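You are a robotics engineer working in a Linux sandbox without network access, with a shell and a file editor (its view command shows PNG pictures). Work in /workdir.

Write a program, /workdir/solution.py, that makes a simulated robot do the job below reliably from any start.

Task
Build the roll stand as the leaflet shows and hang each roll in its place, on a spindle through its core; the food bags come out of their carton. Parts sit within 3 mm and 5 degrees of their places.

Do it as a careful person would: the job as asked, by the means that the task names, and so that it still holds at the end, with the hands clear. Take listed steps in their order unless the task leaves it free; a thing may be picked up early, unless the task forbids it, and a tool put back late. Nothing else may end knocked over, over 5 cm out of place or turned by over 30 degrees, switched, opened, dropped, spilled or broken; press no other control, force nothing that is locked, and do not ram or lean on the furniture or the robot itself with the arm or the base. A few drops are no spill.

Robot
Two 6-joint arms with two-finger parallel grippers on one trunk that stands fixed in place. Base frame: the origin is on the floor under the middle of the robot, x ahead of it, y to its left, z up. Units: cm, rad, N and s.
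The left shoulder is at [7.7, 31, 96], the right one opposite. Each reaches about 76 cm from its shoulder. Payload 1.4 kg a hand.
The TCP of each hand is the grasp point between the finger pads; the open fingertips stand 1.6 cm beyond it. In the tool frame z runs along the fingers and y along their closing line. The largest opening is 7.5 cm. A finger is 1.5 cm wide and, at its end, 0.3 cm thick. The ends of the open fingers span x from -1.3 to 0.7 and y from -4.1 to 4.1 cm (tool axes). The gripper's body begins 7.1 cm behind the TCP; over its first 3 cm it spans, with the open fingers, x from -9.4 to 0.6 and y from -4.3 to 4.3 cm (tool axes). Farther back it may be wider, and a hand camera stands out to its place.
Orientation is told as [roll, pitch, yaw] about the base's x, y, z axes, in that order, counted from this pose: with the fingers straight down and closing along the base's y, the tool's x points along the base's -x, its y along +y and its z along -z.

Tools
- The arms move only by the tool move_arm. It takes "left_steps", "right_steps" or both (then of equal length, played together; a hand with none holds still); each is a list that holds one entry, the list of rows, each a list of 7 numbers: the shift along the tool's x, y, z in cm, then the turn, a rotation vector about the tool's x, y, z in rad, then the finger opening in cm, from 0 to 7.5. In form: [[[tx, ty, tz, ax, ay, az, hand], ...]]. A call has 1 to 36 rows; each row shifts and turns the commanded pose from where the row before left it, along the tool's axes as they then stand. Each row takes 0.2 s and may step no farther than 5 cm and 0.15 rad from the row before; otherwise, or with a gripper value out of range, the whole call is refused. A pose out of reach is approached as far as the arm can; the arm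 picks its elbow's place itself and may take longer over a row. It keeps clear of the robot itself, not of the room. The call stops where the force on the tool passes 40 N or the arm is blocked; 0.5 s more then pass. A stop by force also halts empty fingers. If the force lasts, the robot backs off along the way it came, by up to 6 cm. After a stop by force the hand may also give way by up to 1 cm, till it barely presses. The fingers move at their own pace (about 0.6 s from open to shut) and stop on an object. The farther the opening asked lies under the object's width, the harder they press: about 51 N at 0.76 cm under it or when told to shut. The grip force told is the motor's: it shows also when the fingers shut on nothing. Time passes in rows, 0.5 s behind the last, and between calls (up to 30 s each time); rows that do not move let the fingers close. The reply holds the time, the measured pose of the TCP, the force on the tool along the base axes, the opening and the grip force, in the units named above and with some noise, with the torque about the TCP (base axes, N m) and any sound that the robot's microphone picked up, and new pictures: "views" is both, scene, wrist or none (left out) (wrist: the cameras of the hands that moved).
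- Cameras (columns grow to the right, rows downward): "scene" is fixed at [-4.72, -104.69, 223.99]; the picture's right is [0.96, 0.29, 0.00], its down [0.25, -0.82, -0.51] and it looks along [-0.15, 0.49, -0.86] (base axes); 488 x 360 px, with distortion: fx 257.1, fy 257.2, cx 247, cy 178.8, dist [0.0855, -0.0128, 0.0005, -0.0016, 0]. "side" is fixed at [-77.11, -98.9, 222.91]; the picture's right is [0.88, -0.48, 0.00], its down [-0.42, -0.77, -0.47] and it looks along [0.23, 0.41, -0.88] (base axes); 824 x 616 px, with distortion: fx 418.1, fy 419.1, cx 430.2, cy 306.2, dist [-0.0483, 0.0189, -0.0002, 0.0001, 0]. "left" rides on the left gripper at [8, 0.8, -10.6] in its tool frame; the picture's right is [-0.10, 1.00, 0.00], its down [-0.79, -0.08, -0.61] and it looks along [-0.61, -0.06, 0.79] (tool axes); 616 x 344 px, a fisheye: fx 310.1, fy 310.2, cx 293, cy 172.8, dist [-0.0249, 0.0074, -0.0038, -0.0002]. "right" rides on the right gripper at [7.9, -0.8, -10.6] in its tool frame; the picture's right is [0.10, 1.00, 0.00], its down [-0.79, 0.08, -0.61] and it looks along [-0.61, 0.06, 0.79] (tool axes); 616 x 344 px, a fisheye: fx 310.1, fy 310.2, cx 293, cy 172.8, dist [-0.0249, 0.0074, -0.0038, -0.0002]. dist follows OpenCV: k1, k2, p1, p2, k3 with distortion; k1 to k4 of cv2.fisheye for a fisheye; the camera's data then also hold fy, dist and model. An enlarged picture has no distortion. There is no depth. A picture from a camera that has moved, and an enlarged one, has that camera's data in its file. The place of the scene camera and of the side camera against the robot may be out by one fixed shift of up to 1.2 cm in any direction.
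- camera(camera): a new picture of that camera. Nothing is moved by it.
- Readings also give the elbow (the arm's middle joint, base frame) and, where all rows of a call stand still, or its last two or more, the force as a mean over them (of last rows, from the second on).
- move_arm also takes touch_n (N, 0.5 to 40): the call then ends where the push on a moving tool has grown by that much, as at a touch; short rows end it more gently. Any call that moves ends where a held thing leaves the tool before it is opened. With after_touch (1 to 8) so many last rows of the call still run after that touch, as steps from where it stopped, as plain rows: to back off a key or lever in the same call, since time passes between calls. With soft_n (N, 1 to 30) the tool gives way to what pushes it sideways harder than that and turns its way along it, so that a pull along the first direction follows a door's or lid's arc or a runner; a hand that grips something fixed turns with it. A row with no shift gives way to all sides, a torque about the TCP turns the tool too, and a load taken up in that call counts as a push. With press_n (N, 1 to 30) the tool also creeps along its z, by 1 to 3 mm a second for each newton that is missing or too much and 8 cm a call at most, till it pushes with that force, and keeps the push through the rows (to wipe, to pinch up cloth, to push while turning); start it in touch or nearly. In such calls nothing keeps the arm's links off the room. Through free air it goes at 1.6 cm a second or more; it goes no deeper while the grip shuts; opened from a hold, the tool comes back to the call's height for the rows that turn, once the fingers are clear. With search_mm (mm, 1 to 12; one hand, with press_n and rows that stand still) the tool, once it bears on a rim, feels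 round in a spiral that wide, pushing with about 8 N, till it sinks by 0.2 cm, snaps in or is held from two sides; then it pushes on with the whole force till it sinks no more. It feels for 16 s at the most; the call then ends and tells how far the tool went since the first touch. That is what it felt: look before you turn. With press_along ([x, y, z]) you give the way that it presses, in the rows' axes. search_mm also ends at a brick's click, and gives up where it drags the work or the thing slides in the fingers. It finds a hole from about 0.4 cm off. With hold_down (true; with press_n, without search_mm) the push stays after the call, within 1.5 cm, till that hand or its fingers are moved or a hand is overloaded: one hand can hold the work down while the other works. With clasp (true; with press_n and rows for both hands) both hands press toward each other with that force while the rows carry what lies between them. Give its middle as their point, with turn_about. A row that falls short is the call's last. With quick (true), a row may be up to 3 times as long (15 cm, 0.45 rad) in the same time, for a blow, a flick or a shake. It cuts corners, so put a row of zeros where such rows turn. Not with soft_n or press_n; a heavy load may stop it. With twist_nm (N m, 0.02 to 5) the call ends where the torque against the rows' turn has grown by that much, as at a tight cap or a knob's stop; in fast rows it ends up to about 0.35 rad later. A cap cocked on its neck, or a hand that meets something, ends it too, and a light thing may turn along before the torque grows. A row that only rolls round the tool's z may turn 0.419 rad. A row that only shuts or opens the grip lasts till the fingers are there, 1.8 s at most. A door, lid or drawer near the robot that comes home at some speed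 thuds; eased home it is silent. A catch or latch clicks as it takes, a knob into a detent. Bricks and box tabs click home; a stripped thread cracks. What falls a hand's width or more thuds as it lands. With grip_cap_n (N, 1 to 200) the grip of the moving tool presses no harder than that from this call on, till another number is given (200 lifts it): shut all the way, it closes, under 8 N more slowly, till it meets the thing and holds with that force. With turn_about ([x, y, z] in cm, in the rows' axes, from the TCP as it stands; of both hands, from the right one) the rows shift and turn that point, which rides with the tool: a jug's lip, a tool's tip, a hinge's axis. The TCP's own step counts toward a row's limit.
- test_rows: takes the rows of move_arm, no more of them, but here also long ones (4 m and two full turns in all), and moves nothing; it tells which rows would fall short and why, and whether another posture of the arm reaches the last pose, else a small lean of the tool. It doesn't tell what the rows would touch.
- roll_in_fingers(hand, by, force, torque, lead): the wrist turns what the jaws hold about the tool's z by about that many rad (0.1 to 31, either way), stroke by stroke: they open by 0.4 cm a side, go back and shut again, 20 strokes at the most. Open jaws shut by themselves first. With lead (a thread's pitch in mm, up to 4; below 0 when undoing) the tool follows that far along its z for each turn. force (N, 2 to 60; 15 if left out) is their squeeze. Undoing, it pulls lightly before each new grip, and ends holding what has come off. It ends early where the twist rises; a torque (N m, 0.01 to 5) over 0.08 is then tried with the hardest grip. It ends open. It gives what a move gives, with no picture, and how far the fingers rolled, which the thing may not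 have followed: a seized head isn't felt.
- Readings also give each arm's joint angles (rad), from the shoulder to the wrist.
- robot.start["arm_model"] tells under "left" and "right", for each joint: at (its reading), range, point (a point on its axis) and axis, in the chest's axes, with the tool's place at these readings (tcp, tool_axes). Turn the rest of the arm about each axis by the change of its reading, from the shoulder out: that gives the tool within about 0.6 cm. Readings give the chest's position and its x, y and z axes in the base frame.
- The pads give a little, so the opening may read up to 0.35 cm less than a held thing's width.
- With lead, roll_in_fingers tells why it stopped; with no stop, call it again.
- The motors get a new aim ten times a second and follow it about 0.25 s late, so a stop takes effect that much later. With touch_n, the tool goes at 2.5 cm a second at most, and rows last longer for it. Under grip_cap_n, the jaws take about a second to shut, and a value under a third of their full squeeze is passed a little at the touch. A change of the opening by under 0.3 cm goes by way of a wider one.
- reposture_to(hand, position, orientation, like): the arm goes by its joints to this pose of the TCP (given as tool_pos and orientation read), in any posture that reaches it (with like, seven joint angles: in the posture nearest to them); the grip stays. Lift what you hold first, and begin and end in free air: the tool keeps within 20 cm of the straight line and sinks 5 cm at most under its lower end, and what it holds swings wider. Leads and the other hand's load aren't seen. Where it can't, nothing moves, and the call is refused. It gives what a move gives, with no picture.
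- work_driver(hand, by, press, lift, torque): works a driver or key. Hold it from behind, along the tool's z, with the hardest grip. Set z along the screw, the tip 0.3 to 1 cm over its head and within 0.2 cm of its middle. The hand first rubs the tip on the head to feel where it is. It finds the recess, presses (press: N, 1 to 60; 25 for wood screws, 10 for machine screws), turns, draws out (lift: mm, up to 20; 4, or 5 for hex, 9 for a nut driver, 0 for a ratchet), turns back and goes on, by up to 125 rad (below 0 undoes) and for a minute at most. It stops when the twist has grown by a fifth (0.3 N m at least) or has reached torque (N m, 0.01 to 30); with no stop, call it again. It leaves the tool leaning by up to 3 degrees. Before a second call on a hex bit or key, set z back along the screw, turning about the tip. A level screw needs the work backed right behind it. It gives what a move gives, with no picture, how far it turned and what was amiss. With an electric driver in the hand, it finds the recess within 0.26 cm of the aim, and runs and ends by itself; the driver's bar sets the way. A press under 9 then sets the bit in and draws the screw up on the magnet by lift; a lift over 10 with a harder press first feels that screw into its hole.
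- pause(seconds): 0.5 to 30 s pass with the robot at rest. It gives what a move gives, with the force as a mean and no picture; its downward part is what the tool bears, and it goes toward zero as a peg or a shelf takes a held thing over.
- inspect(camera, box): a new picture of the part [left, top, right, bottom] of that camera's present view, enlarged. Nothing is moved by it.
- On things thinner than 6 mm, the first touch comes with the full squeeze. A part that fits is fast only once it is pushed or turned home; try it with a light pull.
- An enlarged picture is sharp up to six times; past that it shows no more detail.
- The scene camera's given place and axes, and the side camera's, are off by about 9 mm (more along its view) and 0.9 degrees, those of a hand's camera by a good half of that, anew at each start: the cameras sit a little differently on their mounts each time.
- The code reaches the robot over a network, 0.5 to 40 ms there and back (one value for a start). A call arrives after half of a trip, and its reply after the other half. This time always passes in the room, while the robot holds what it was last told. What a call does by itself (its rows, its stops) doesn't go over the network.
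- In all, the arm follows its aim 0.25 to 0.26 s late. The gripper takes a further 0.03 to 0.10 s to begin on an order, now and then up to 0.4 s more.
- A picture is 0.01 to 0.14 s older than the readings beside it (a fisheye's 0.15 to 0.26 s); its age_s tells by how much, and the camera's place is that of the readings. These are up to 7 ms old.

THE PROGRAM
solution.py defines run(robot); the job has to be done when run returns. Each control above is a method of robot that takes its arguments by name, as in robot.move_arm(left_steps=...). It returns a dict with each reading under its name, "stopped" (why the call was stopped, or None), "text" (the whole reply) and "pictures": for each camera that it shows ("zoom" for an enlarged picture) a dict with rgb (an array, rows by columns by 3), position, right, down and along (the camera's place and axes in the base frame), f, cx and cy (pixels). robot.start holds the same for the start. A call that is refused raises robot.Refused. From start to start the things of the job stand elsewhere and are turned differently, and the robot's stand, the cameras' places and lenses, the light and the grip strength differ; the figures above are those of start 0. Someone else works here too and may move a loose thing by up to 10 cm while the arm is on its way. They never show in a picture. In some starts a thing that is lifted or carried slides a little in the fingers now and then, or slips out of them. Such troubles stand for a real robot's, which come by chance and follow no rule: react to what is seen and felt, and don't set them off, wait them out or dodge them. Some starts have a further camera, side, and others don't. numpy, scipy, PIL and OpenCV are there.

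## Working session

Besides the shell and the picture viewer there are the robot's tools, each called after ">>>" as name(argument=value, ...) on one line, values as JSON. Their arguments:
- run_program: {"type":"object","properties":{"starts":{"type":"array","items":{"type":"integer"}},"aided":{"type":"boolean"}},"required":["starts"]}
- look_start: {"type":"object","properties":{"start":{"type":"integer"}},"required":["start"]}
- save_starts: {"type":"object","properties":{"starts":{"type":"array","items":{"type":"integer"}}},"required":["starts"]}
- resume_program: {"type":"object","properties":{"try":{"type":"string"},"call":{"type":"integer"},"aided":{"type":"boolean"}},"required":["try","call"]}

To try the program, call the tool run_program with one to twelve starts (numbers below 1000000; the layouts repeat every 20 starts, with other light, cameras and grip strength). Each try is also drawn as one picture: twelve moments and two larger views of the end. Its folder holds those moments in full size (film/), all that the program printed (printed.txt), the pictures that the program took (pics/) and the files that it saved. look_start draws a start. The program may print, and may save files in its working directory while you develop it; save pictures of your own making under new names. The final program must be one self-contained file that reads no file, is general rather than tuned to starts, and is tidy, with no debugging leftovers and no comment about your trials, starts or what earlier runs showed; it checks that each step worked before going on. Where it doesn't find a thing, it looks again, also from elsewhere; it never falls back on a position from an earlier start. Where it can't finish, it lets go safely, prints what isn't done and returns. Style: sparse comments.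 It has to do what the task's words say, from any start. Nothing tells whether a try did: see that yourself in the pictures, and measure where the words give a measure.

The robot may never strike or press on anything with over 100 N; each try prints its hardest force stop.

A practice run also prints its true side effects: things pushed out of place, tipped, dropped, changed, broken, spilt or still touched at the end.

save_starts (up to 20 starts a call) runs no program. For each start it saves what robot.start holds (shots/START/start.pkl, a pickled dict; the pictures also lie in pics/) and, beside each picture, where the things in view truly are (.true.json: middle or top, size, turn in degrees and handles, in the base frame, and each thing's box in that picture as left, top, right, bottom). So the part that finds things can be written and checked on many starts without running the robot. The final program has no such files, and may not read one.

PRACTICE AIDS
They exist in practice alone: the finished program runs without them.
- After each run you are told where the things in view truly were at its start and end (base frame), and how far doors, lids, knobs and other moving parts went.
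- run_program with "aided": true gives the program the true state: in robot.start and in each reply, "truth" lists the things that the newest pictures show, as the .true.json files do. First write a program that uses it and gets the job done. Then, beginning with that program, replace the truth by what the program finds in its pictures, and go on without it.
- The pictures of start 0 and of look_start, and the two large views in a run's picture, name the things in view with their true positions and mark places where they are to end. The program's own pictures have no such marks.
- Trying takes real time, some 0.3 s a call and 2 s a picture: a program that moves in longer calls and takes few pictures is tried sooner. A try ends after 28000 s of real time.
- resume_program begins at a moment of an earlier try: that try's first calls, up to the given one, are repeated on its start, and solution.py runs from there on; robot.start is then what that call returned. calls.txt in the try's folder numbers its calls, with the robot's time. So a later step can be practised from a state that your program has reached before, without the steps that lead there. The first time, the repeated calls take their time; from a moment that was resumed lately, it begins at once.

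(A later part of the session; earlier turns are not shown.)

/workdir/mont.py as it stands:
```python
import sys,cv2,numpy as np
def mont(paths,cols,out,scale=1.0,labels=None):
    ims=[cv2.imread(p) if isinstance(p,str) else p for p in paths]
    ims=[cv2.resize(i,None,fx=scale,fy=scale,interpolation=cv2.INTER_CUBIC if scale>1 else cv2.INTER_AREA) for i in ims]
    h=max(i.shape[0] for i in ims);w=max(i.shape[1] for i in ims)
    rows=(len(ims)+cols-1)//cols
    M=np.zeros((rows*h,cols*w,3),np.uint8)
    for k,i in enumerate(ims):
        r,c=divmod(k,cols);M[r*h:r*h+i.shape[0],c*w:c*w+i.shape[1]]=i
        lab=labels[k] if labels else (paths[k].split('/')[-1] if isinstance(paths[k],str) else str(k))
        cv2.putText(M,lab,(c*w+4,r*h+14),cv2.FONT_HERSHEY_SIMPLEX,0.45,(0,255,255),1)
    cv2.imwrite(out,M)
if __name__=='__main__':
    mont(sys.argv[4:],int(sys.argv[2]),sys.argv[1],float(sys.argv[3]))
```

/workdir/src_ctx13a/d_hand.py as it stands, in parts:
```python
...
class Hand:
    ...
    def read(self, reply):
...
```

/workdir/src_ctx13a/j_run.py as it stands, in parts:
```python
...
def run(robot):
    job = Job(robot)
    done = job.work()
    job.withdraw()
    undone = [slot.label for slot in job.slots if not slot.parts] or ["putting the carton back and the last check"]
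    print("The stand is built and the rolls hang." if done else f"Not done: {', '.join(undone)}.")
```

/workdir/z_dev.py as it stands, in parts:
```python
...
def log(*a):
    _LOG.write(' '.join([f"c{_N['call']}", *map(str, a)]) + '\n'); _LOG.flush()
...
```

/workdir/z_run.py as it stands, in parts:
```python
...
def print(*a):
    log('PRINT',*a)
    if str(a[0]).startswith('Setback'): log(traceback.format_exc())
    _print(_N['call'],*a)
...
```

>>> run_program(starts=[232,233,234,235,236,237,238,239,240,241,243,246], aided=true)

```text
start 232: the program ran to its end; ended at 1602 s after 335 calls; force stops 0; side effects: none; picture: runs/032_start232/film.png
truly, at the start (base frame, cm): roll stand base middle [46.3, 11.6, 76.1], turned -92.0 degrees; slotted side panel middle [47.5, 54.1, 80.9], turned -2.0 degrees; notched tie rail middle [47.3, 46.5, 77.1], turned -2.0 degrees; slotted side panel middle [47.4, 50.3, 80.9], turned -2.0 degrees; notched tie rail middle [47.2, 42.7, 77.1], turned -2.0 degrees; roll spindle middle [47.1, 39.3, 76.5], turned -2.0 degrees; white food bag roll middle [39.7, -29.0, 77.0], turned -2.0 degrees; roll spindle middle [47.0, 36.0, 76.5], turned -2.0 degrees; blue cling film roll middle [45.6, -14.5, 76.5], turned -2.0 degrees; roll spindle middle [46.9, 32.7, 76.5], turned -2.0 degrees; brown baking paper roll middle [45.8, -7.2, 76.9], turned -2.0 degrees; roll spindle middle [46.8, 29.4, 76.5], turned -2.0 degrees; silver foil roll middle [52.7, -22.4, 76.5], turned 178.0 degrees; opened carton middle [45.4, -29.1, 78.3], turned -92.0 degrees; green parts board middle [56.8, 11.3, 75.1], turned -92.0 degrees
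truly, at the end (base frame, cm): roll stand base middle [46.3, 11.6, 76.1], turned -92.0 degrees; slotted side panel middle [46.5, 22.8, 82.4], turned -2.0 degrees; notched tie rail middle [58.4, 11.2, 86.3], turned -92.0 degrees; slotted side panel middle [45.9, 0.4, 82.4], turned -2.0 degrees; notched tie rail middle [42.0, 26.1, 75.9], turned -2.0 degrees; roll spindle middle [47.1, 39.3, 76.5], turned -2.0 degrees; white food bag roll middle [39.7, -29.0, 77.0], turned -2.0 degrees; roll spindle middle [47.0, 36.0, 76.5], turned -2.0 degrees; blue cling film roll middle [45.6, -14.5, 76.5], turned -2.0 degrees; roll spindle middle [46.9, 32.7, 76.5], turned -2.0 degrees; brown baking paper roll middle [45.8, -7.2, 76.9], turned -2.0 degrees; roll spindle middle [45.9, 28.6, 76.9], turned -8.0 degrees; silver foil roll middle [52.7, -22.4, 76.5], turned 178.0 degrees; opened carton middle [45.4, -29.1, 78.3], turned -92.0 degrees; green parts board middle [56.8, 11.3, 75.1], turned -92.0 degrees
109 DROP rail 
110 Setback: the rail slipped out of the left hand.
138 Setback: the rail is not where it was.
216 Setback: the front rail is missing.
260 Setback: the rail is not where it was.
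283 Setback: no hand can bring the rail to its place.
329 Setback: the front rail is missing.
335 Setback: no hand can bring the rail to its place.
gave up 335

start 233: the program ran to its end; ended at 1151 s after 526 calls; force stops 0; side effects: none; picture: runs/032_start233/film.png
truly, at the start (base frame, cm): roll stand base middle [52.1, 2.4, 76.1], turned -88.0 degrees; slotted side panel middle [50.3, 44.9, 80.9], turned 2.0 degrees; notched tie rail middle [50.6, 37.3, 77.1], turned 2.0 degrees; slotted side panel middle [50.5, 41.1, 80.9], turned 2.0 degrees; notched tie rail middle [50.8, 33.5, 77.1], turned 2.0 degrees; roll spindle middle [50.9, 30.2, 76.5], turned 2.0 degrees; white food bag roll middle [46.2, -49.8, 75.5], turned 175.0 degrees; roll spindle middle [51.1, 26.9, 76.5], turned 2.0 degrees; blue cling film roll middle [53.2, -23.7, 76.5], turned 2.0 degrees; roll spindle middle [51.2, 23.6, 76.5], turned 2.0 degrees; brown baking paper roll middle [52.9, -16.4, 76.9], turned 2.0 degrees; roll spindle middle [51.3, 20.3, 76.5], turned 2.0 degrees; silver foil roll middle [53.5, -30.9, 76.5], turned 2.0 degrees; opened carton middle [54.0, -38.2, 78.3], turned -88.0 degrees
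truly, at the end (base frame, cm): roll stand base middle [52.1, 2.4, 76.1], turned -88.0 degrees; slotted side panel middle [51.5, 13.6, 82.4], turned 2.0 degrees; notched tie rail middle [39.8, 2.0, 80.9], turned -88.0 degrees; slotted side panel middle [52.5, -8.7, 82.4], turned 2.0 degrees; notched tie rail middle [64.2, 2.9, 86.3], turned -88.0 degrees; roll spindle middle [49.1, 2.3, 83.0], turned -88.0 degrees; white food bag roll middle [43.6, 2.0, 81.0], turned -88.0 degrees; roll spindle middle [54.9, 2.6, 84.2], turned -88.0 degrees; blue cling film roll middle [49.1, 2.3, 82.3], turned 92.0 degrees; roll spindle middle [60.4, 2.8, 85.4], turned -87.0 degrees; brown baking paper roll middle [54.7, 2.5, 83.5], turned 93.0 degrees; roll spindle middle [43.7, 2.0, 81.7], turned -88.0 degrees; silver foil roll middle [60.4, 2.7, 84.8], turned 94.0 degrees; opened carton middle [54.0, -38.2, 78.3], turned -88.0 degrees
175 DROP spindle 
176 Setback: the spindle slipped out of the left hand.
429 DROP white 
430 Setback: the white slipped out of the right hand.
526 The stand is built and the rolls hang.
526 1150.9 2211

start 234: the program ran to its end; ended at 1469 s after 622 calls; force stops 0; side effects: none; picture: runs/032_start234/film.png
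truly, at the start (base frame, cm): roll stand base middle [43.6, -4.6, 76.1], turned 88.0 degrees; slotted side panel middle [47.1, 37.2, 80.9], turned -1.0 degrees; notched tie rail middle [47.0, 29.6, 77.1], turned -1.0 degrees; slotted side panel middle [47.0, 33.4, 80.9], turned -1.0 degrees; notched tie rail middle [47.0, 25.8, 77.1], turned -1.0 degrees; roll spindle middle [46.9, 22.5, 76.5], turned -1.0 degrees; white food bag roll middle [40.8, -45.9, 77.0], turned -1.0 degrees; roll spindle middle [46.9, 19.2, 76.5], turned -1.0 degrees; blue cling film roll middle [46.4, -31.4, 76.5], turned -1.0 degrees; roll spindle middle [46.9, 15.9, 76.5], turned -1.0 degrees; brown baking paper roll middle [46.5, -24.1, 76.9], turned -1.0 degrees; roll spindle middle [46.8, 12.6, 76.5], turned -1.0 degrees; silver foil roll middle [42.1, -38.6, 76.5], turned 180.0 degrees; opened carton middle [46.5, -46.0, 78.3], turned -91.0 degrees; green parts board middle [57.2, -5.4, 75.1], turned -91.0 degrees; roll stand leaflet middle [74.8, -27.5, 88.0], turned -91.0 degrees
truly, at the end (base frame, cm): roll stand base middle [43.6, -4.6, 76.1], turned 88.0 degrees; slotted side panel middle [43.8, 6.6, 82.4], turned -2.0 degrees; notched tie rail middle [55.7, -5.0, 86.3], turned -92.0 degrees; slotted side panel middle [43.1, -15.8, 82.4], turned -2.0 degrees; notched tie rail middle [31.3, -4.3, 80.9], turned -92.0 degrees; roll spindle middle [40.6, -4.5, 83.0], turned -92.0 degrees; white food bag roll middle [35.1, -4.4, 81.1], turned 88.0 degrees; roll spindle middle [46.4, -4.6, 84.2], turned -92.0 degrees; blue cling film roll middle [40.6, -4.5, 82.3], turned 89.0 degrees; roll spindle middle [52.0, -4.9, 85.4], turned -92.0 degrees; brown baking paper roll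 middle [46.4, -4.7, 83.5], turned 88.0 degrees; roll spindle middle [35.2, -4.3, 81.7], turned -92.0 degrees; silver foil roll middle [52.0, -5.0, 84.7], turned -92.0 degrees; opened carton middle [46.5, -46.1, 78.3], turned -91.0 degrees
100 DROP rail 
101 Setback: the rail slipped out of the left hand.
123 Setback: the rail is not where it was.
295 DROP brown 
296 Setback: the brown slipped out of the right hand.
315 DROP spindle 
316 Setback: the spindle slipped out of the left hand.
444 Setback: the spindle is not where it was.
622 The stand is built and the rolls hang.
622 1468.9 2677

start 235: the program ran to its end; ended at 1715 s after 634 calls; force stops 0; side effects: none; picture: runs/032_start235/film.png
truly, at the start (base frame, cm): roll stand base middle [46.9, -5.8, 76.1], turned -176.0 degrees; slotted side panel middle [48.7, 35.9, 80.9], turned 3.0 degrees; notched tie rail middle [49.0, 28.3, 77.1], turned 3.0 degrees; slotted side panel middle [48.9, 32.1, 80.9], turned 3.0 degrees; notched tie rail middle [49.2, 24.6, 77.1], turned 3.0 degrees; roll spindle middle [49.4, 21.2, 76.5], turned 3.0 degrees; white food bag roll middle [46.9, -47.4, 77.0], turned 3.0 degrees; roll spindle middle [56.2, 45.5, 74.1], turned 165.0 degrees; blue cling film roll middle [51.8, -32.6, 76.5], turned 3.0 degrees; roll spindle middle [49.7, 14.6, 76.5], turned 3.0 degrees; brown baking paper roll middle [51.4, -25.3, 76.9], turned 3.0 degrees; roll spindle middle [49.8, 11.3, 76.5], turned 3.0 degrees; silver foil roll middle [52.1, -39.9, 76.5], turned 3.0 degrees; green parts board middle [61.1, -6.0, 75.1], turned -87.0 degrees; opened carton middle [52.7, -47.2, 78.3], turned -87.0 degrees
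truly, at the end (base frame, cm): roll stand base middle [46.9, -5.8, 76.1], turned -176.0 degrees; slotted side panel middle [58.0, -4.9, 82.4], turned -86.0 degrees; notched tie rail middle [47.7, -17.9, 86.3], turned -176.0 degrees; slotted side panel middle [35.7, -6.5, 82.4], turned -86.0 degrees; notched tie rail middle [46.0, 6.4, 80.9], turned 4.0 degrees; roll spindle middle [47.0, -8.5, 84.2], turned -176.0 degrees; white food bag roll middle [46.2, 2.7, 81.1], turned 4.0 degrees; roll spindle middle [46.7, -2.8, 83.0], turned 4.0 degrees; blue cling film roll middle [46.6, -2.9, 82.3], turned 4.0 degrees; roll spindle middle [47.5, -14.0, 85.4], turned -176.0 degrees; brown baking paper roll middle [47.0, -8.5, 83.5], turned 4.0 degrees; roll spindle middle [46.2, 2.7, 81.7], turned 4.0 degrees; silver foil roll middle [47.5, -14.0, 84.7], turned 4.0 degrees; opened carton middle [54.1, -47.0, 78.3], turned -88.0 degrees
113 DROP rail 
114 Setback: the rail slipped out of the right hand.
204 DROP spindle 
205 Setback: the spindle slipped out of the left hand.
350 DROP blue loaded
351 Setback: the blue slipped out of the right hand.
510 DROP white 
513 Setback: a spindle is missing.
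634 The stand is built and the rolls hang.
634 1715.3 3303

start 236: the program ran to its end; ended at 1150 s after 364 calls; force stops 0; side effects: rs rod2 is still touched; picture: runs/032_start236/film.png
truly, at the start (base frame, cm): roll stand base middle [45.0, -2.5, 76.1], turned -90.0 degrees; slotted side panel middle [45.3, 40.0, 80.9], turned 0.0 degrees; notched tie rail middle [45.2, 32.4, 77.1], turned 0.0 degrees; slotted side panel middle [45.2, 36.2, 80.9], turned 0.0 degrees; notched tie rail middle [45.2, 28.6, 77.1], turned 0.0 degrees; roll spindle middle [45.2, 25.3, 76.5], turned 0.0 degrees; white food bag roll middle [39.2, -43.2, 77.0], turned 0.0 degrees; roll spindle middle [45.1, 22.0, 76.5], turned 0.0 degrees; blue cling film roll middle [41.8, -33.4, 76.5], turned -16.0 degrees; roll spindle middle [45.1, 18.7, 76.5], turned 0.0 degrees; brown baking paper roll middle [44.8, -21.3, 76.9], turned 0.0 degrees; roll spindle middle [45.1, 15.4, 76.5], turned 0.0 degrees; silver foil roll middle [40.4, -54.1, 75.3], turned 170.0 degrees; opened carton middle [44.9, -43.2, 78.3], turned -90.0 degrees; green parts board middle [55.5, -2.6, 75.1], turned -90.0 degrees
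truly, at the end (base frame, cm): roll stand base middle [45.0, -2.5, 76.1], turned -90.0 degrees; slotted side panel middle [44.9, 8.6, 82.4], turned 0.0 degrees; notched tie rail middle [32.7, -2.5, 80.9], turned 90.0 degrees; slotted side panel middle [44.9, -13.7, 82.4], turned 0.0 degrees; notched tie rail middle [57.1, -2.6, 86.3], turned -90.0 degrees; roll spindle middle [45.1, 25.2, 76.5], turned 0.0 degrees; white food bag roll middle [39.2, -43.2, 77.0], turned 0.0 degrees; roll spindle middle [45.1, 21.9, 76.5], turned 0.0 degrees; blue cling film roll middle [41.8, -33.4, 76.5], turned -16.0 degrees; roll spindle middle [46.6, 18.7, 79.3], turned -1.0 degrees; brown baking paper roll middle [44.8, -21.3, 76.9], turned 0.0 degrees; roll spindle middle [45.1, 15.4, 76.5], turned 0.0 degrees; silver foil roll middle [61.9, -28.2, 76.5], turned -92.0 degrees; green parts board middle [55.5, -2.6, 75.1], turned -90.0 degrees; roll stand leaflet middle [73.2, -24.7, 88.0], turned -90.0 degrees
145 DROP rail 
146 Setback: the rail slipped out of the left hand.
156 Setback: no hand can bring the rail to its place.
231 DROP silver 
232 Setback: the silver slipped out of the right hand.
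257 DROP spindle 
258 Setback: the spindle slipped out of the left hand.
293 Setback: no hand can bring the silver to its place.
316 Setback: no hand can bring the silver to its place.
364 Setback: no hand can bring the silver to its place.
gave up 364

start 237: the program ran to its end; ended at 1036 s after 269 calls; force stops 0; side effects: none; picture: runs/032_start237/film.png
truly, at the start (base frame, cm): roll stand base middle [54.0, 0.2, 76.1], turned -90.0 degrees; slotted side panel middle [54.0, 42.7, 80.9], turned 0.0 degrees; notched tie rail middle [54.0, 35.1, 77.1], turned 0.0 degrees; slotted side panel middle [54.0, 38.9, 80.9], turned 0.0 degrees; notched tie rail middle [54.0, 31.3, 77.1], turned 0.0 degrees; roll spindle middle [54.0, 28.0, 76.5], turned 0.0 degrees; white food bag roll middle [55.0, -47.7, 75.5], turned -175.0 degrees; roll spindle middle [54.0, 24.7, 76.5], turned 0.0 degrees; blue cling film roll middle [60.4, -26.2, 76.5], turned -180.0 degrees; roll spindle middle [54.0, 21.4, 76.5], turned 0.0 degrees; brown baking paper roll middle [54.0, -18.6, 76.9], turned 0.0 degrees; roll spindle middle [54.0, 18.1, 76.5], turned 0.0 degrees; silver foil roll middle [47.5, -32.9, 76.5], turned 6.0 degrees; opened carton middle [54.2, -40.5, 78.3], turned -90.0 degrees
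truly, at the end (base frame, cm): roll stand base middle [54.0, 0.2, 76.1], turned -90.0 degrees; slotted side panel middle [53.9, 11.4, 82.4], turned 0.0 degrees; notched tie rail middle [66.1, 0.1, 86.3], turned -90.0 degrees; slotted side panel middle [54.0, -11.0, 82.4], turned 0.0 degrees; notched tie rail middle [46.7, 14.6, 75.9], turned 0.0 degrees; roll spindle middle [54.0, 28.0, 76.5], turned 0.0 degrees; white food bag roll middle [55.0, -47.7, 75.5], turned -175.0 degrees; roll spindle middle [54.0, 24.7, 76.5], turned 0.0 degrees; blue cling film roll middle [60.4, -26.2, 76.5], turned -180.0 degrees; roll spindle middle [54.0, 21.4, 76.5], turned 0.0 degrees; brown baking paper roll middle [54.0, -18.6, 76.9], turned 0.0 degrees; roll spindle middle [54.0, 18.1, 76.5], turned 0.0 degrees; silver foil roll middle [47.5, -32.9, 76.5], turned 6.0 degrees; opened carton middle [54.2, -40.5, 78.3], turned -90.0 degrees; roll stand leaflet middle [82.4, -21.8, 88.0], turned -90.0 degrees
95 DROP rail 
96 Setback: the rail slipped out of the left hand.
153 Setback: no hand can bring the rail to its place.
180 Setback: the rail is not where it was.
211 Setback: the rail is not where it was.
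244 Setback: the rail is not where it was.
269 Setback: no hand can bring the rail to its place.
gave up 269

start 238: the program ran to its end; ended at 1264 s after 390 calls; force stops 0; side effects: rs rod2 on the floor; picture: runs/032_start238/film.png
truly, at the start (base frame, cm): roll stand base middle [51.2, 3.0, 76.1], turned -87.0 degrees; slotted side panel middle [48.8, 45.5, 80.9], turned 3.0 degrees; notched tie rail middle [49.2, 37.9, 77.1], turned 3.0 degrees; slotted side panel middle [49.0, 41.7, 80.9], turned 3.0 degrees; notched tie rail middle [49.4, 34.1, 77.1], turned 3.0 degrees; roll spindle middle [49.6, 30.8, 76.5], turned 3.0 degrees; white food bag roll middle [48.1, -37.9, 77.0], turned 3.0 degrees; roll spindle middle [49.8, 27.5, 76.5], turned 3.0 degrees; blue cling film roll middle [52.7, -23.0, 76.5], turned 3.0 degrees; roll spindle middle [50.0, 24.2, 76.5], turned 3.0 degrees; brown baking paper roll middle [52.3, -15.7, 76.9], turned 3.0 degrees; roll spindle middle [50.2, 20.9, 76.5], turned 3.0 degrees; silver foil roll middle [53.1, -30.3, 76.5], turned 3.0 degrees; opened carton middle [53.8, -37.6, 78.3], turned -87.0 degrees
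truly, at the end (base frame, cm): roll stand base middle [51.2, 3.0, 76.1], turned -87.0 degrees; slotted side panel middle [50.6, 14.4, 82.4], turned 3.0 degrees; notched tie rail middle [39.1, 2.5, 80.9], turned -87.0 degrees; slotted side panel middle [51.9, -7.9, 82.4], turned 3.0 degrees; notched tie rail middle [63.5, 4.1, 86.3], turned -87.0 degrees; roll spindle middle [55.0, -11.4, 84.4], turned -68.0 degrees; white food bag roll middle [48.1, -38.0, 77.0], turned 3.0 degrees; roll spindle middle [49.8, 27.4, 76.5], turned 3.0 degrees; blue cling film roll middle [52.7, -23.5, 76.6], turned 3.0 degrees; roll spindle middle [4.2, 17.4, 0.6], turned -8.0 degrees; brown baking paper roll middle [52.3, -15.7, 76.9], turned 3.0 degrees; roll spindle middle [50.2, 20.8, 76.5], turned 4.0 degrees; silver foil roll middle [55.8, -13.6, 83.5], turned 112.0 degrees; opened carton middle [53.8, -37.6, 78.3], turned -87.0 degrees
97 DROP rail 
98 Setback: the rail slipped out of the left hand.
215 DROP silver 
216 Setback: the silver slipped out of the right hand.
241 DROP spindle 
242 Setback: the spindle slipped out of the left hand.
305 DROP silver loaded
306 Setback: the silver slipped out of the right hand.
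365 Setback: the silver is not where it was.
390 Setback: the silver is not where it was.
gave up 390

start 239: the program ran to its end; ended at 801 s after 243 calls; force stops 1, the hardest at 40 N; side effects: none; picture: runs/032_start239/film.png
truly, at the start (base frame, cm): roll stand base middle [34.0, -4.8, 76.1], turned -90.0 degrees; slotted side panel middle [34.0, 37.7, 80.9], turned 0.0 degrees; notched tie rail middle [34.0, 30.1, 77.1], turned 0.0 degrees; slotted side panel middle [34.0, 33.9, 80.9], turned 0.0 degrees; notched tie rail middle [34.0, 26.3, 77.1], turned 0.0 degrees; roll spindle middle [34.0, 23.0, 76.5], turned 0.0 degrees; white food bag roll middle [19.4, -46.1, 76.7], turned 93.0 degrees; roll spindle middle [34.0, 19.7, 76.5], turned 0.0 degrees; blue cling film roll middle [34.0, -30.9, 76.5], turned 0.0 degrees; roll spindle middle [34.0, 16.4, 76.5], turned 0.0 degrees; brown baking paper roll middle [34.0, -23.6, 76.9], turned 0.0 degrees; roll spindle middle [34.0, 13.1, 76.5], turned 0.0 degrees; silver foil roll middle [33.4, -52.9, 75.3], turned -5.0 degrees; opened carton middle [34.2, -45.5, 78.3], turned -90.0 degrees; green parts board middle [44.5, -4.8, 75.1], turned -90.0 degrees; roll stand leaflet middle [62.4, -26.8, 88.0], turned -90.0 degrees
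truly, at the end (base frame, cm): roll stand base middle [34.0, -4.8, 76.1], turned -90.0 degrees; slotted side panel middle [34.0, 6.4, 82.4], turned 0.0 degrees; notched tie rail middle [32.5, 9.8, 76.0], turned 0.0 degrees; slotted side panel middle [34.0, -16.0, 82.4], turned 0.0 degrees; notched tie rail middle [46.2, -4.8, 86.3], turned -90.0 degrees; roll spindle middle [34.0, 23.0, 76.5], turned 0.0 degrees; white food bag roll middle [19.4, -46.1, 76.7], turned 93.0 degrees; roll spindle middle [34.0, 19.7, 76.5], turned 0.0 degrees; blue cling film roll middle [34.0, -30.9, 76.5], turned 0.0 degrees; roll spindle middle [34.0, 16.4, 76.5], turned 0.0 degrees; brown baking paper roll middle [34.0, -23.6, 76.9], turned 0.0 degrees; roll spindle middle [34.0, 13.1, 76.5], turned 0.0 degrees; silver foil roll middle [33.4, -52.9, 75.3], turned -5.0 degrees; green parts board middle [44.5, -4.8, 75.1], turned -90.0 degrees; roll stand leaflet middle [62.4, -26.8, 88.0], turned -90.0 degrees
134 DROP rail 
135 Setback: the rail slipped out of the left hand.
161 Setback: the rail is not where it was.
205 Setback: the rail is not where it was.
236 Setback: the fingers met something on their way to the rail.
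243 Setback: no hand can bring the rail to its place.
gave up 243

start 240: the program ran to its end; ended at 1628 s after 663 calls; force stops 0; side effects: none; picture: runs/032_start240/film.png
truly, at the start (base frame, cm): roll stand base middle [55.5, 0.2, 76.1], turned -90.0 degrees; slotted side panel middle [55.3, 42.7, 80.9], turned 0.0 degrees; notched tie rail middle [55.3, 35.1, 77.1], turned 0.0 degrees; slotted side panel middle [55.3, 38.9, 80.9], turned 0.0 degrees; notched tie rail middle [55.4, 31.3, 77.1], turned 0.0 degrees; roll spindle middle [55.4, 28.0, 76.5], turned 0.0 degrees; white food bag roll middle [50.2, -40.6, 77.0], turned 0.0 degrees; roll spindle middle [55.4, 24.7, 76.5], turned 0.0 degrees; blue cling film roll middle [55.7, -25.9, 76.5], turned 0.0 degrees; roll spindle middle [55.4, 21.4, 76.5], turned 0.0 degrees; brown baking paper roll middle [55.6, -18.6, 76.9], turned 0.0 degrees; roll spindle middle [55.4, 18.1, 76.5], turned 0.0 degrees; silver foil roll middle [55.7, -33.2, 76.5], turned 0.0 degrees; opened carton middle [56.0, -40.5, 78.3], turned -90.0 degrees
truly, at the end (base frame, cm): roll stand base middle [55.5, 0.2, 76.1], turned -90.0 degrees; slotted side panel middle [55.4, 11.4, 82.4], turned 0.0 degrees; notched tie rail middle [67.7, 0.2, 86.3], turned -90.0 degrees; slotted side panel middle [55.6, -11.0, 82.4], turned 0.0 degrees; notched tie rail middle [43.3, 0.1, 80.9], turned -90.0 degrees; roll spindle middle [64.0, 0.3, 85.4], turned -90.0 degrees; white food bag roll middle [47.2, 0.2, 81.1], turned 91.0 degrees; roll spindle middle [58.3, 0.3, 84.2], turned -90.0 degrees; blue cling film roll middle [52.7, 0.1, 82.2], turned 90.0 degrees; roll spindle middle [47.1, 0.2,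 81.7], turned -90.0 degrees; brown baking paper roll middle [58.3, 0.2, 83.5], turned 92.0 degrees; roll spindle middle [52.6, 0.1, 83.0], turned -90.0 degrees; silver foil roll middle [64.0, 0.0, 84.7], turned 90.0 degrees; opened carton middle [56.0, -40.6, 78.3], turned -90.0 degrees
104 Setback: no free way for the right hand.
129 DROP rail 
189 DROP spindle 
190 Setback: the spindle slipped out of the left hand.
218 Setback: the spindle is not where it was.
259 DROP silver 
260 Setback: the silver slipped out of the right hand.
358 DROP brown 
359 Setback: the brown slipped out of the right hand.
442 Setback: the spindle is not where it was.
551 Setback: no hand can bring the spindle to its place.
558 Setback: no hand can bring the spindle to its place.
663 The stand is built and the rolls hang.
663 1627.9 2935

start 241: the program ran to its end; ended at 1464 s after 655 calls; force stops 0; side effects: none; picture: runs/032_start241/film.png
truly, at the start (base frame, cm): roll stand base middle [42.8, 6.2, 76.1], turned -87.0 degrees; slotted side panel middle [40.6, 48.6, 80.9], turned 3.0 degrees; notched tie rail middle [41.0, 41.0, 77.1], turned 3.0 degrees; slotted side panel middle [40.8, 44.8, 80.9], turned 3.0 degrees; notched tie rail middle [41.2, 37.2, 77.1], turned 3.0 degrees; roll spindle middle [41.4, 33.9, 76.5], turned 3.0 degrees; white food bag roll middle [39.4, -34.8, 77.0], turned 3.0 degrees; roll spindle middle [41.5, 30.6, 76.5], turned 3.0 degrees; blue cling film roll middle [44.1, -19.9, 76.5], turned 3.0 degrees; roll spindle middle [41.7, 27.3, 76.5], turned 3.0 degrees; brown baking paper roll middle [43.8, -12.6, 76.9], turned 3.0 degrees; roll spindle middle [41.9, 24.0, 76.5], turned 3.0 degrees; silver foil roll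 middle [39.7, -27.4, 76.5], turned 2.0 degrees; green parts board middle [53.3, 6.7, 75.1], turned -87.0 degrees; opened carton middle [45.1, -34.5, 78.3], turned -87.0 degrees
truly, at the end (base frame, cm): roll stand base middle [42.8, 6.2, 76.1], turned -87.0 degrees; slotted side panel middle [42.2, 17.4, 82.4], turned 3.0 degrees; notched tie rail middle [30.5, 5.6, 80.9], turned -87.0 degrees; slotted side panel middle [43.3, -5.0, 82.4], turned 3.0 degrees; notched tie rail middle [54.9, 6.8, 86.3], turned -88.0 degrees; roll spindle middle [39.9, 6.0, 83.0], turned -87.0 degrees; white food bag roll middle [34.3, 5.6, 81.0], turned 93.0 degrees; roll spindle middle [45.6, 6.3, 84.2], turned -87.0 degrees; blue cling film roll middle [39.9, 6.1, 82.3], turned 93.0 degrees; roll spindle middle [51.2, 6.7, 85.4], turned -87.0 degrees; brown baking paper roll middle [45.5, 6.3, 83.5], turned 93.0 degrees; roll spindle middle [34.4, 5.8, 81.7], turned -87.0 degrees; silver foil roll middle [51.2, 6.6, 84.7], turned 93.0 degrees; opened carton middle [45.4, -34.6, 78.3], turned -87.0 degrees
137 DROP rail 
138 Setback: the rail slipped out of the left hand.
273 DROP spindle 
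274 Setback: the spindle slipped out of the left hand.
310 Setback: the spindle does not run into the brown roll.
353 DROP brown 
354 Setback: the brown slipped out of the right hand.
655 The stand is built and the rolls hang.
655 1464.3 2703

start 243: the program ran to its end; ended at 528 s after 183 calls; force stops 0; side effects: none; picture: runs/032_start243/film.png
truly, at the start (base frame, cm): roll stand base middle [51.7, 2.3, 76.1], turned -88.0 degrees; slotted side panel middle [49.9, 44.8, 80.9], turned 2.0 degrees; notched tie rail middle [50.2, 37.2, 77.1], turned 2.0 degrees; slotted side panel middle [50.1, 41.0, 80.9], turned 2.0 degrees; notched tie rail middle [50.4, 33.4, 77.1], turned 2.0 degrees; roll spindle middle [50.5, 30.1, 76.5], turned 2.0 degrees; white food bag roll middle [48.0, -38.6, 77.0], turned 2.0 degrees; roll spindle middle [50.7, 26.8, 76.5], turned 2.0 degrees; blue cling film roll middle [52.8, -23.7, 76.5], turned 2.0 degrees; roll spindle middle [50.8, 23.5, 76.5], turned 2.0 degrees; brown baking paper roll middle [52.5, -16.4, 76.9], turned 2.0 degrees; roll spindle middle [51.0, 20.2, 76.5], turned 2.0 degrees; silver foil roll middle [53.1, -31.0, 76.5], turned 2.0 degrees; opened carton middle [53.7, -38.3, 78.3], turned -88.0 degrees; green parts board middle [62.2, 2.8, 75.1], turned -88.0 degrees
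truly, at the end (base frame, cm): roll stand base middle [51.7, 2.3, 76.1], turned -88.0 degrees; slotted side panel middle [51.1, 13.5, 82.4], turned 2.0 degrees; notched tie rail middle [54.3, 19.6, 77.4], turned -10.0 degrees; slotted side panel middle [52.1, -8.9, 82.4], turned 2.0 degrees; notched tie rail middle [63.8, 2.8, 86.3], turned -88.0 degrees; roll spindle middle [50.5, 30.1, 76.5], turned 2.0 degrees; white food bag roll middle [48.0, -38.6, 77.0], turned 2.0 degrees; roll spindle middle [50.7, 26.8, 76.5], turned 2.0 degrees; blue cling film roll middle [52.8, -23.7, 76.5], turned 2.0 degrees; roll spindle middle [50.8, 23.5, 76.5], turned 2.0 degrees; brown baking paper roll middle [52.5, -16.4, 76.9], turned 2.0 degrees; roll spindle middle [51.0, 20.1, 76.5], turned 3.0 degrees; silver foil roll middle [53.1, -31.0, 76.5], turned 2.0 degrees; green parts board middle [62.2, 2.8, 75.1], turned -88.0 degrees; opened carton middle [53.7, -38.3, 78.3], turned -88.0 degrees; roll stand leaflet middle [81.0, -18.4, 88.0], turned -88.0 degrees
102 DROP rail 
103 Setback: the rail slipped out of the left hand.
151 Setback: no hand can bring the rail to its place.
159 Setback: no hand can bring the rail to its place.
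164 Setback: no hand can bring the rail to its place.
176 Setback: no hand can bring the rail to its place.
183 Setback: no hand can bring the rail to its place.
gave up 183

start 246: the program ran to its end; ended at 1435 s after 604 calls; force stops 0; side effects: none; picture: runs/032_start246/film.png
truly, at the start (base frame, cm): roll stand base middle [46.1, 8.3, 76.1], turned -90.0 degrees; slotted side panel middle [45.9, 50.8, 80.9], turned 0.0 degrees; notched tie rail middle [46.0, 43.2, 77.1], turned 0.0 degrees; slotted side panel middle [45.9, 47.0, 80.9], turned 0.0 degrees; notched tie rail middle [46.0, 39.4, 77.1], turned 0.0 degrees; roll spindle middle [46.0, 36.1, 76.5], turned 0.0 degrees; white food bag roll middle [35.4, -44.1, 75.5], turned -7.0 degrees; roll spindle middle [46.0, 32.8, 76.5], turned 0.0 degrees; blue cling film roll middle [46.2, -17.8, 76.5], turned 0.0 degrees; roll spindle middle [46.0, 29.5, 76.5], turned 0.0 degrees; brown baking paper roll middle [46.2, -10.5, 76.9], turned 0.0 degrees; roll spindle middle [46.0, 26.2, 76.5], turned 0.0 degrees; silver foil roll middle [46.2, -25.1, 76.5], turned 0.0 degrees; opened carton middle [46.5, -32.4, 78.3], turned -90.0 degrees; green parts board middle [56.6, 8.4, 75.1], turned -90.0 degrees; roll stand leaflet middle [74.5, -13.6, 88.0], turned -90.0 degrees
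truly, at the end (base frame, cm): roll stand base middle [46.1, 8.3, 76.1], turned -90.0 degrees; slotted side panel middle [46.0, 19.5, 82.4], turned 0.0 degrees; notched tie rail middle [58.3, 8.4, 86.3], turned -90.0 degrees; slotted side panel middle [46.0, -2.9, 82.4], turned 0.0 degrees; notched tie rail middle [33.8, 8.4, 80.9], turned -90.0 degrees; roll spindle middle [43.3, 8.4, 83.0], turned -90.0 degrees; white food bag roll middle [37.8, 8.2, 81.1], turned 90.0 degrees; roll spindle middle [48.9, 8.5, 84.2], turned -90.0 degrees; blue cling film roll middle [43.3, 8.4, 82.3], turned 90.0 degrees; roll spindle middle [54.5, 8.3, 85.4], turned -90.0 degrees; brown baking paper roll middle [49.0, 8.4, 83.5], turned 91.0 degrees; roll spindle middle [37.6, 8.4, 81.7], turned -90.0 degrees; silver foil roll middle [54.5, 8.2, 84.7], turned 90.0 degrees; opened carton middle [46.5, -32.4, 78.3], turned -90.0 degrees
142 DROP rail 
143 Setback: the rail slipped out of the left hand.
195 DROP spindle 
196 Setback: the spindle slipped out of the left hand.
278 Setback: the brown is not where it was.
436 DROP white loaded
437 Setback: the white slipped out of the right hand.
476 Setback: the spindle is not where it was.
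604 The stand is built and the rolls hang.
604 1435.0 2616
```

```bash
cd /workdir; for s in 232 237 239 243; do echo == $s; grep -E "FOUND|TAKE|PRINT|WRONG|RELOC" runs/032_start$s/log.txt | awk -v s=$s 'f||/DROP|slipped/{f=1;print}' | grep -v "^c[0-9]* *=" | cut -c1-130 | head -32; done
```

```text
== 232
c110 PRINT Setback: the rail slipped out of the left hand.
c128 FOUND rail (0.6,28,1.9|14,0,-180)
c128     WRONG rail (0,34.9,2.4) tilt 0 h 3.2 err (0.6,-6.5,1|0.4)
c128 TAKE left rail x6.0 z2.1 l0.2 s0.0
c132 RELOCATE rail (2.92,0.08,-0.65|-0.3,-0.1,-0.1)
c134     WRONG rail (0,34.9,2.4) tilt 0 h 3.2 err (-2.5,-6.9,-0.1|1.3)
c134 RELOCATE rail (-1.66,0.08,-0.77|-0.3,5,0.6)
c136 RELOCATE rail (0,0,0|0,0,0)
c138     WRONG rail (0,34.9,2.4) tilt 0 h 3.2 err (-1.4,-7.1,-0.7|1.4)
c138 PRINT Setback: the rail is not where it was.
c141 RELOCATE base (0.22,0.24,0.15|-0.2,0.4,0.7)
c176 NOTFOUND rail
c176 TAKE left rail x4.5 z2.1 l0.2 s0.0
c188 TAKE right rail x0.3 z1.6 l-0.0 s-1.6
c216 PRINT Setback: the front rail is missing.
c252 FOUND rail (0.1,21.2,1|5,0,0)
c252     WRONG rail (-4.7,14.4,1.2) tilt 57 h 2.4 err (4.8,6.7,1.4|0.4)
c252 TAKE left rail x0.0 z2.1 l0.5 s0.0
c256 RELOCATE rail (-7.96,0.05,-0.33|-2.5,5.4,-0.6)
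c258 RELOCATE rail (8.28,-0.02,0.07|1.2,0.7,2.3)
c260     WRONG rail (-4.7,14.4,1.2) tilt 57 h 2.4 err (4.8,7,0.3|1.7)
c260 PRINT Setback: the rail is not where it was.
c263 RELOCATE base (0.01,-0.12,0.22|-0.6,-0.1,-0.2)
c283 FOUND rail (-4.8,15.9,1.1|-85,1,180)
c283 PRINT Setback: no hand can bring the rail to its place.
c293 RELOCATE base (0.05,-0.08,-0.05|-0.1,0,0)
c329 NOTFOUND rail
c329 PRINT Setback: the front rail is missing.
c335 FOUND rail (11.2,2.2,12.2|-3,-2,91)
c335     WRONG rail (12.1,-0.1,11.6) tilt 0 h 3.2 err (-1,2.3,2.2|1.2)
c335 PRINT Setback: no hand can bring the rail to its place.
== 237
c96 PRINT Setback: the rail slipped out of the left hand.
c114 FOUND rail (-7.3,12.8,0.4|90,0,180)
c114     WRONG rail (-7.3,14.4,1.2) tilt 124 h 2.4 err (0,0,-0.8|-0.5)
c114 TAKE left rail x4.5 z2.1 l0.3 s0.0
c125 TAKE right rail x-0.3 z1.6 l-0.1 s-1.6
c129 RELOCATE rail (-0.06,0.04,-0.01|0.6,0,0)
c153 PRINT Setback: no hand can bring the rail to its place.
c174 FOUND rail (-0.1,27.8,-0.6|0,0,180)
c174     WRONG rail (-7.3,14.4,1.2) tilt 123 h 2.4 err (7.2,13.4,-0.2|-0.1)
c174 TAKE left rail x-1.5 z2.1 l0.8 s0.0
c178     WRONG rail (-7.3,14.4,1.2) tilt 123 h 2.4 err (7.2,13.4,-0.2|0.1)
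c178 RELOCATE rail (0.65,0.1,0.02|2,-0.7,-0.1)
c180     WRONG rail (-7.3,14.4,1.2) tilt 123 h 2.4 err (7.3,13,-0.4|-0.2)
c180 PRINT Setback: the rail is not where it was.
c201 FOUND rail (10.1,2.3,12.3|-7,2,88)
c201     WRONG rail (12.1,-0.1,11.6) tilt 0 h 3.2 err (-2.2,2.5,2.3|-2.1)
c201 TAKE right rail x-0.3 z1.6 l0.2 s-1.6
c206     WRONG rail (12.1,-0.1,11.6) tilt 0 h 3.2 err (-1,2.2,0.3|-1.0)
c209 RELOCATE rail (-2.62,-0.97,-0.38|2.8,-1.5,3.2)
c211 PRINT Setback: the rail is not where it was.
c222 RELOCATE base (0.12,-0.17,-0.1|0,-0.1,0)
c224 RELOCATE base (0.01,-0.02,-0.01|-0.1,0,0)
c232 FOUND rail (1,18.1,1.9|0,0,0)
c232     WRONG rail (-7.3,14.4,1.2) tilt 123 h 2.4 err (8.3,3.7,2.3|0.1)
c232 TAKE left rail x-3.0 z2.1 l0.9 s0.0
c236 RELOCATE rail (0,0,0|0,0,0)
c238     WRONG rail (-7.3,14.4,1.2) tilt 123 h 2.4 err (8.8,2.9,2|-0.0)
c238 RELOCATE rail (-0.39,0.54,-0.31|8.4,0.1,0.1)
c240 RELOCATE rail (0,0.22,0.09|14.2,2.5,1.1)
c242 RELOCATE rail (-4.49,2.45,0.75|-7.6,-2.4,-1.2)
c244 RELOCATE rail (0,0,0|0,0,0)
c244 PRINT Setback: the rail is not where it was.
== 239
c135 PRINT Setback: the rail slipped out of the left hand.
c148 FOUND rail (-0.2,27.5,1.8|-29,-1,-179)
c148     WRONG rail (-1.5,14.6,1.3) tilt 50 h 2.7 err (1.3,12.2,1.9|0.7)
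c148 TAKE left rail x-0.0 z2.1 l0.2 s0.0
c153     WRONG rail (-1.5,14.6,1.3) tilt 50 h 2.7 err (1.3,12.6,1.8|0.3)
c153 RELOCATE rail (2.67,0.03,-0.38|-0.1,-1.3,-0.1)
c155 RELOCATE rail (-7.63,0.3,-0.83|18.2,-1.4,-1.6)
c157 RELOCATE rail (0,0,0|0,0,0)
c159 RELOCATE rail (4.98,-0.2,-0.98|-0.9,7.7,2.2)
c161 RELOCATE rail (0,0,0|0,0,0)
c161 PRINT Setback: the rail is not where it was.
c164 RELOCATE base (-0.07,0.18,-0.18|1,0.2,-0.2)
c193 FOUND rail (-0.1,27.8,-0.4|0,0,0)
c193     WRONG rail (-1.5,14.6,1.3) tilt 50 h 2.7 err (1.4,13.2,-0.1|0.0)
c193 TAKE left rail x0.0 z2.1 l0.0 s0.0
c197     WRONG rail (-1.5,14.6,1.3) tilt 50 h 2.7 err (1.4,13.1,-0.2|0.1)
c197 RELOCATE rail (-0.48,0.02,-0.15|0.6,0.2,0)
c199     WRONG rail (-1.5,14.6,1.3) tilt 50 h 2.7 err (1.4,13.3,-0.4|-0.1)
c199 RELOCATE rail (0.03,0.44,-0.03|7.8,0.1,0)
c201 RELOCATE rail (-0.13,-0.46,-0.05|-7.7,-0.5,0.7)
c203 RELOCATE rail (-0.14,0.8,-0.17|13.1,-0.1,-1)
c205 RELOCATE rail (-0.05,-1.01,-0.17|-14.7,1.2,-0.1)
c205 PRINT Setback: the rail is not where it was.
c221 FOUND rail (-0.1,27.8,-0.5|0,0,0)
c221     WRONG rail (-1.5,14.6,1.3) tilt 50 h 2.7 err (1.4,13.2,-0.2|-0.0)
c221 TAKE left rail x0.0 z2.1 l0.7 s0.0
c225     WRONG rail (-1.5,14.6,1.3) tilt 50 h 2.7 err (1.4,13.2,-0.2|0.2)
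c225 RELOCATE rail (-0.75,-0.01,-0.06|0,0.3,0)
c227     WRONG rail (-1.5,14.6,1.3) tilt 50 h 2.7 err (1.4,13.1,-0.4|0.0)
c227 RELOCATE rail (0.02,0.06,-0.11|0.2,0.1,0)
c229     WRONG rail (-1.5,14.6,1.3) tilt 50 h 2.7 err (1.5,13.2,-0.4|0.0)
c229 RELOCATE rail (-0.01,-0.04,-0.06|-0.2,-0.1,0.1)
== 243
c103 PRINT Setback: the rail slipped out of the left hand.
c112 FOUND rail (1.2,16.2,2.6|89,4,163)
c112     WRONG rail (3.3,17.1,2.7) tilt 78 h 2.7 err (-1.7,0.6,-0.1|-4.6)
c112 TAKE left rail x4.5 z2.1 l0.2 s0.0
c122 TAKE right rail x-0.3 z1.6 l-0.1 s-1.6
c126 RELOCATE rail (-0.16,0.03,-0.01|0.3,0,0)
c151 PRINT Setback: no hand can bring the rail to its place.
c159 FOUND rail (2.9,15.6,2.4|77,-3,168)
c159 PRINT Setback: no hand can bring the rail to its place.
c164 FOUND rail (2.9,15.6,2.4|77,-3,168)
c164 PRINT Setback: no hand can bring the rail to its place.
c174 RELOCATE base (0.1,-0.17,-0.07|-0.2,0.1,0)
c176 FOUND rail (3,15.7,2.4|77,-3,168)
c176 PRINT Setback: no hand can bring the rail to its place.
c183 FOUND rail (2.9,15.6,2.4|77,-3,168)
c183 PRINT Setback: no hand can bring the rail to its place.
```

```bash
cd /workdir && python3 - <<'E'
import glob,re,subprocess
fs=[]
for s,c in ((232,'last'),(237,'last'),(239,'last'),(243,'last')):
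    L=open(f'runs/032_start{s}/log.txt').read().split('\n')
    i=[k for k,l in enumerate(L) if 'FOUND rail' in l and 'NOTFOUND' not in l][-1]
    n=[re.search(r'fit(\d+)',l).group(1) for l in L[:i] if re.search(r' fit\d+ ',l)]
    j=[k for k,l in enumerate(L) if 'TAKE' in l and 'rail' in l][-1]
    m=[re.search(r'fit(\d+)',l).group(1) for l in L[j:] if re.search(r' fit\d+ ',l)]
    fs+=[f'runs/032_start{s}/fit{int(x):03d}.jpg' for x in (n[-1],m[1] if len(m)>1 else n[-2])]
print(fs)
subprocess.run(['python3','mont.py','v/m.png','2','0.75',*fs])
E
```

```text
['runs/032_start232/fit104.jpg', 'runs/032_start232/fit075.jpg', 'runs/032_start237/fit084.jpg', 'runs/032_start237/fit069.jpg', 'runs/032_start239/fit080.jpg', 'runs/032_start239/fit076.jpg', 'runs/032_start243/fit047.jpg', 'runs/032_start243/fit033.jpg']
```

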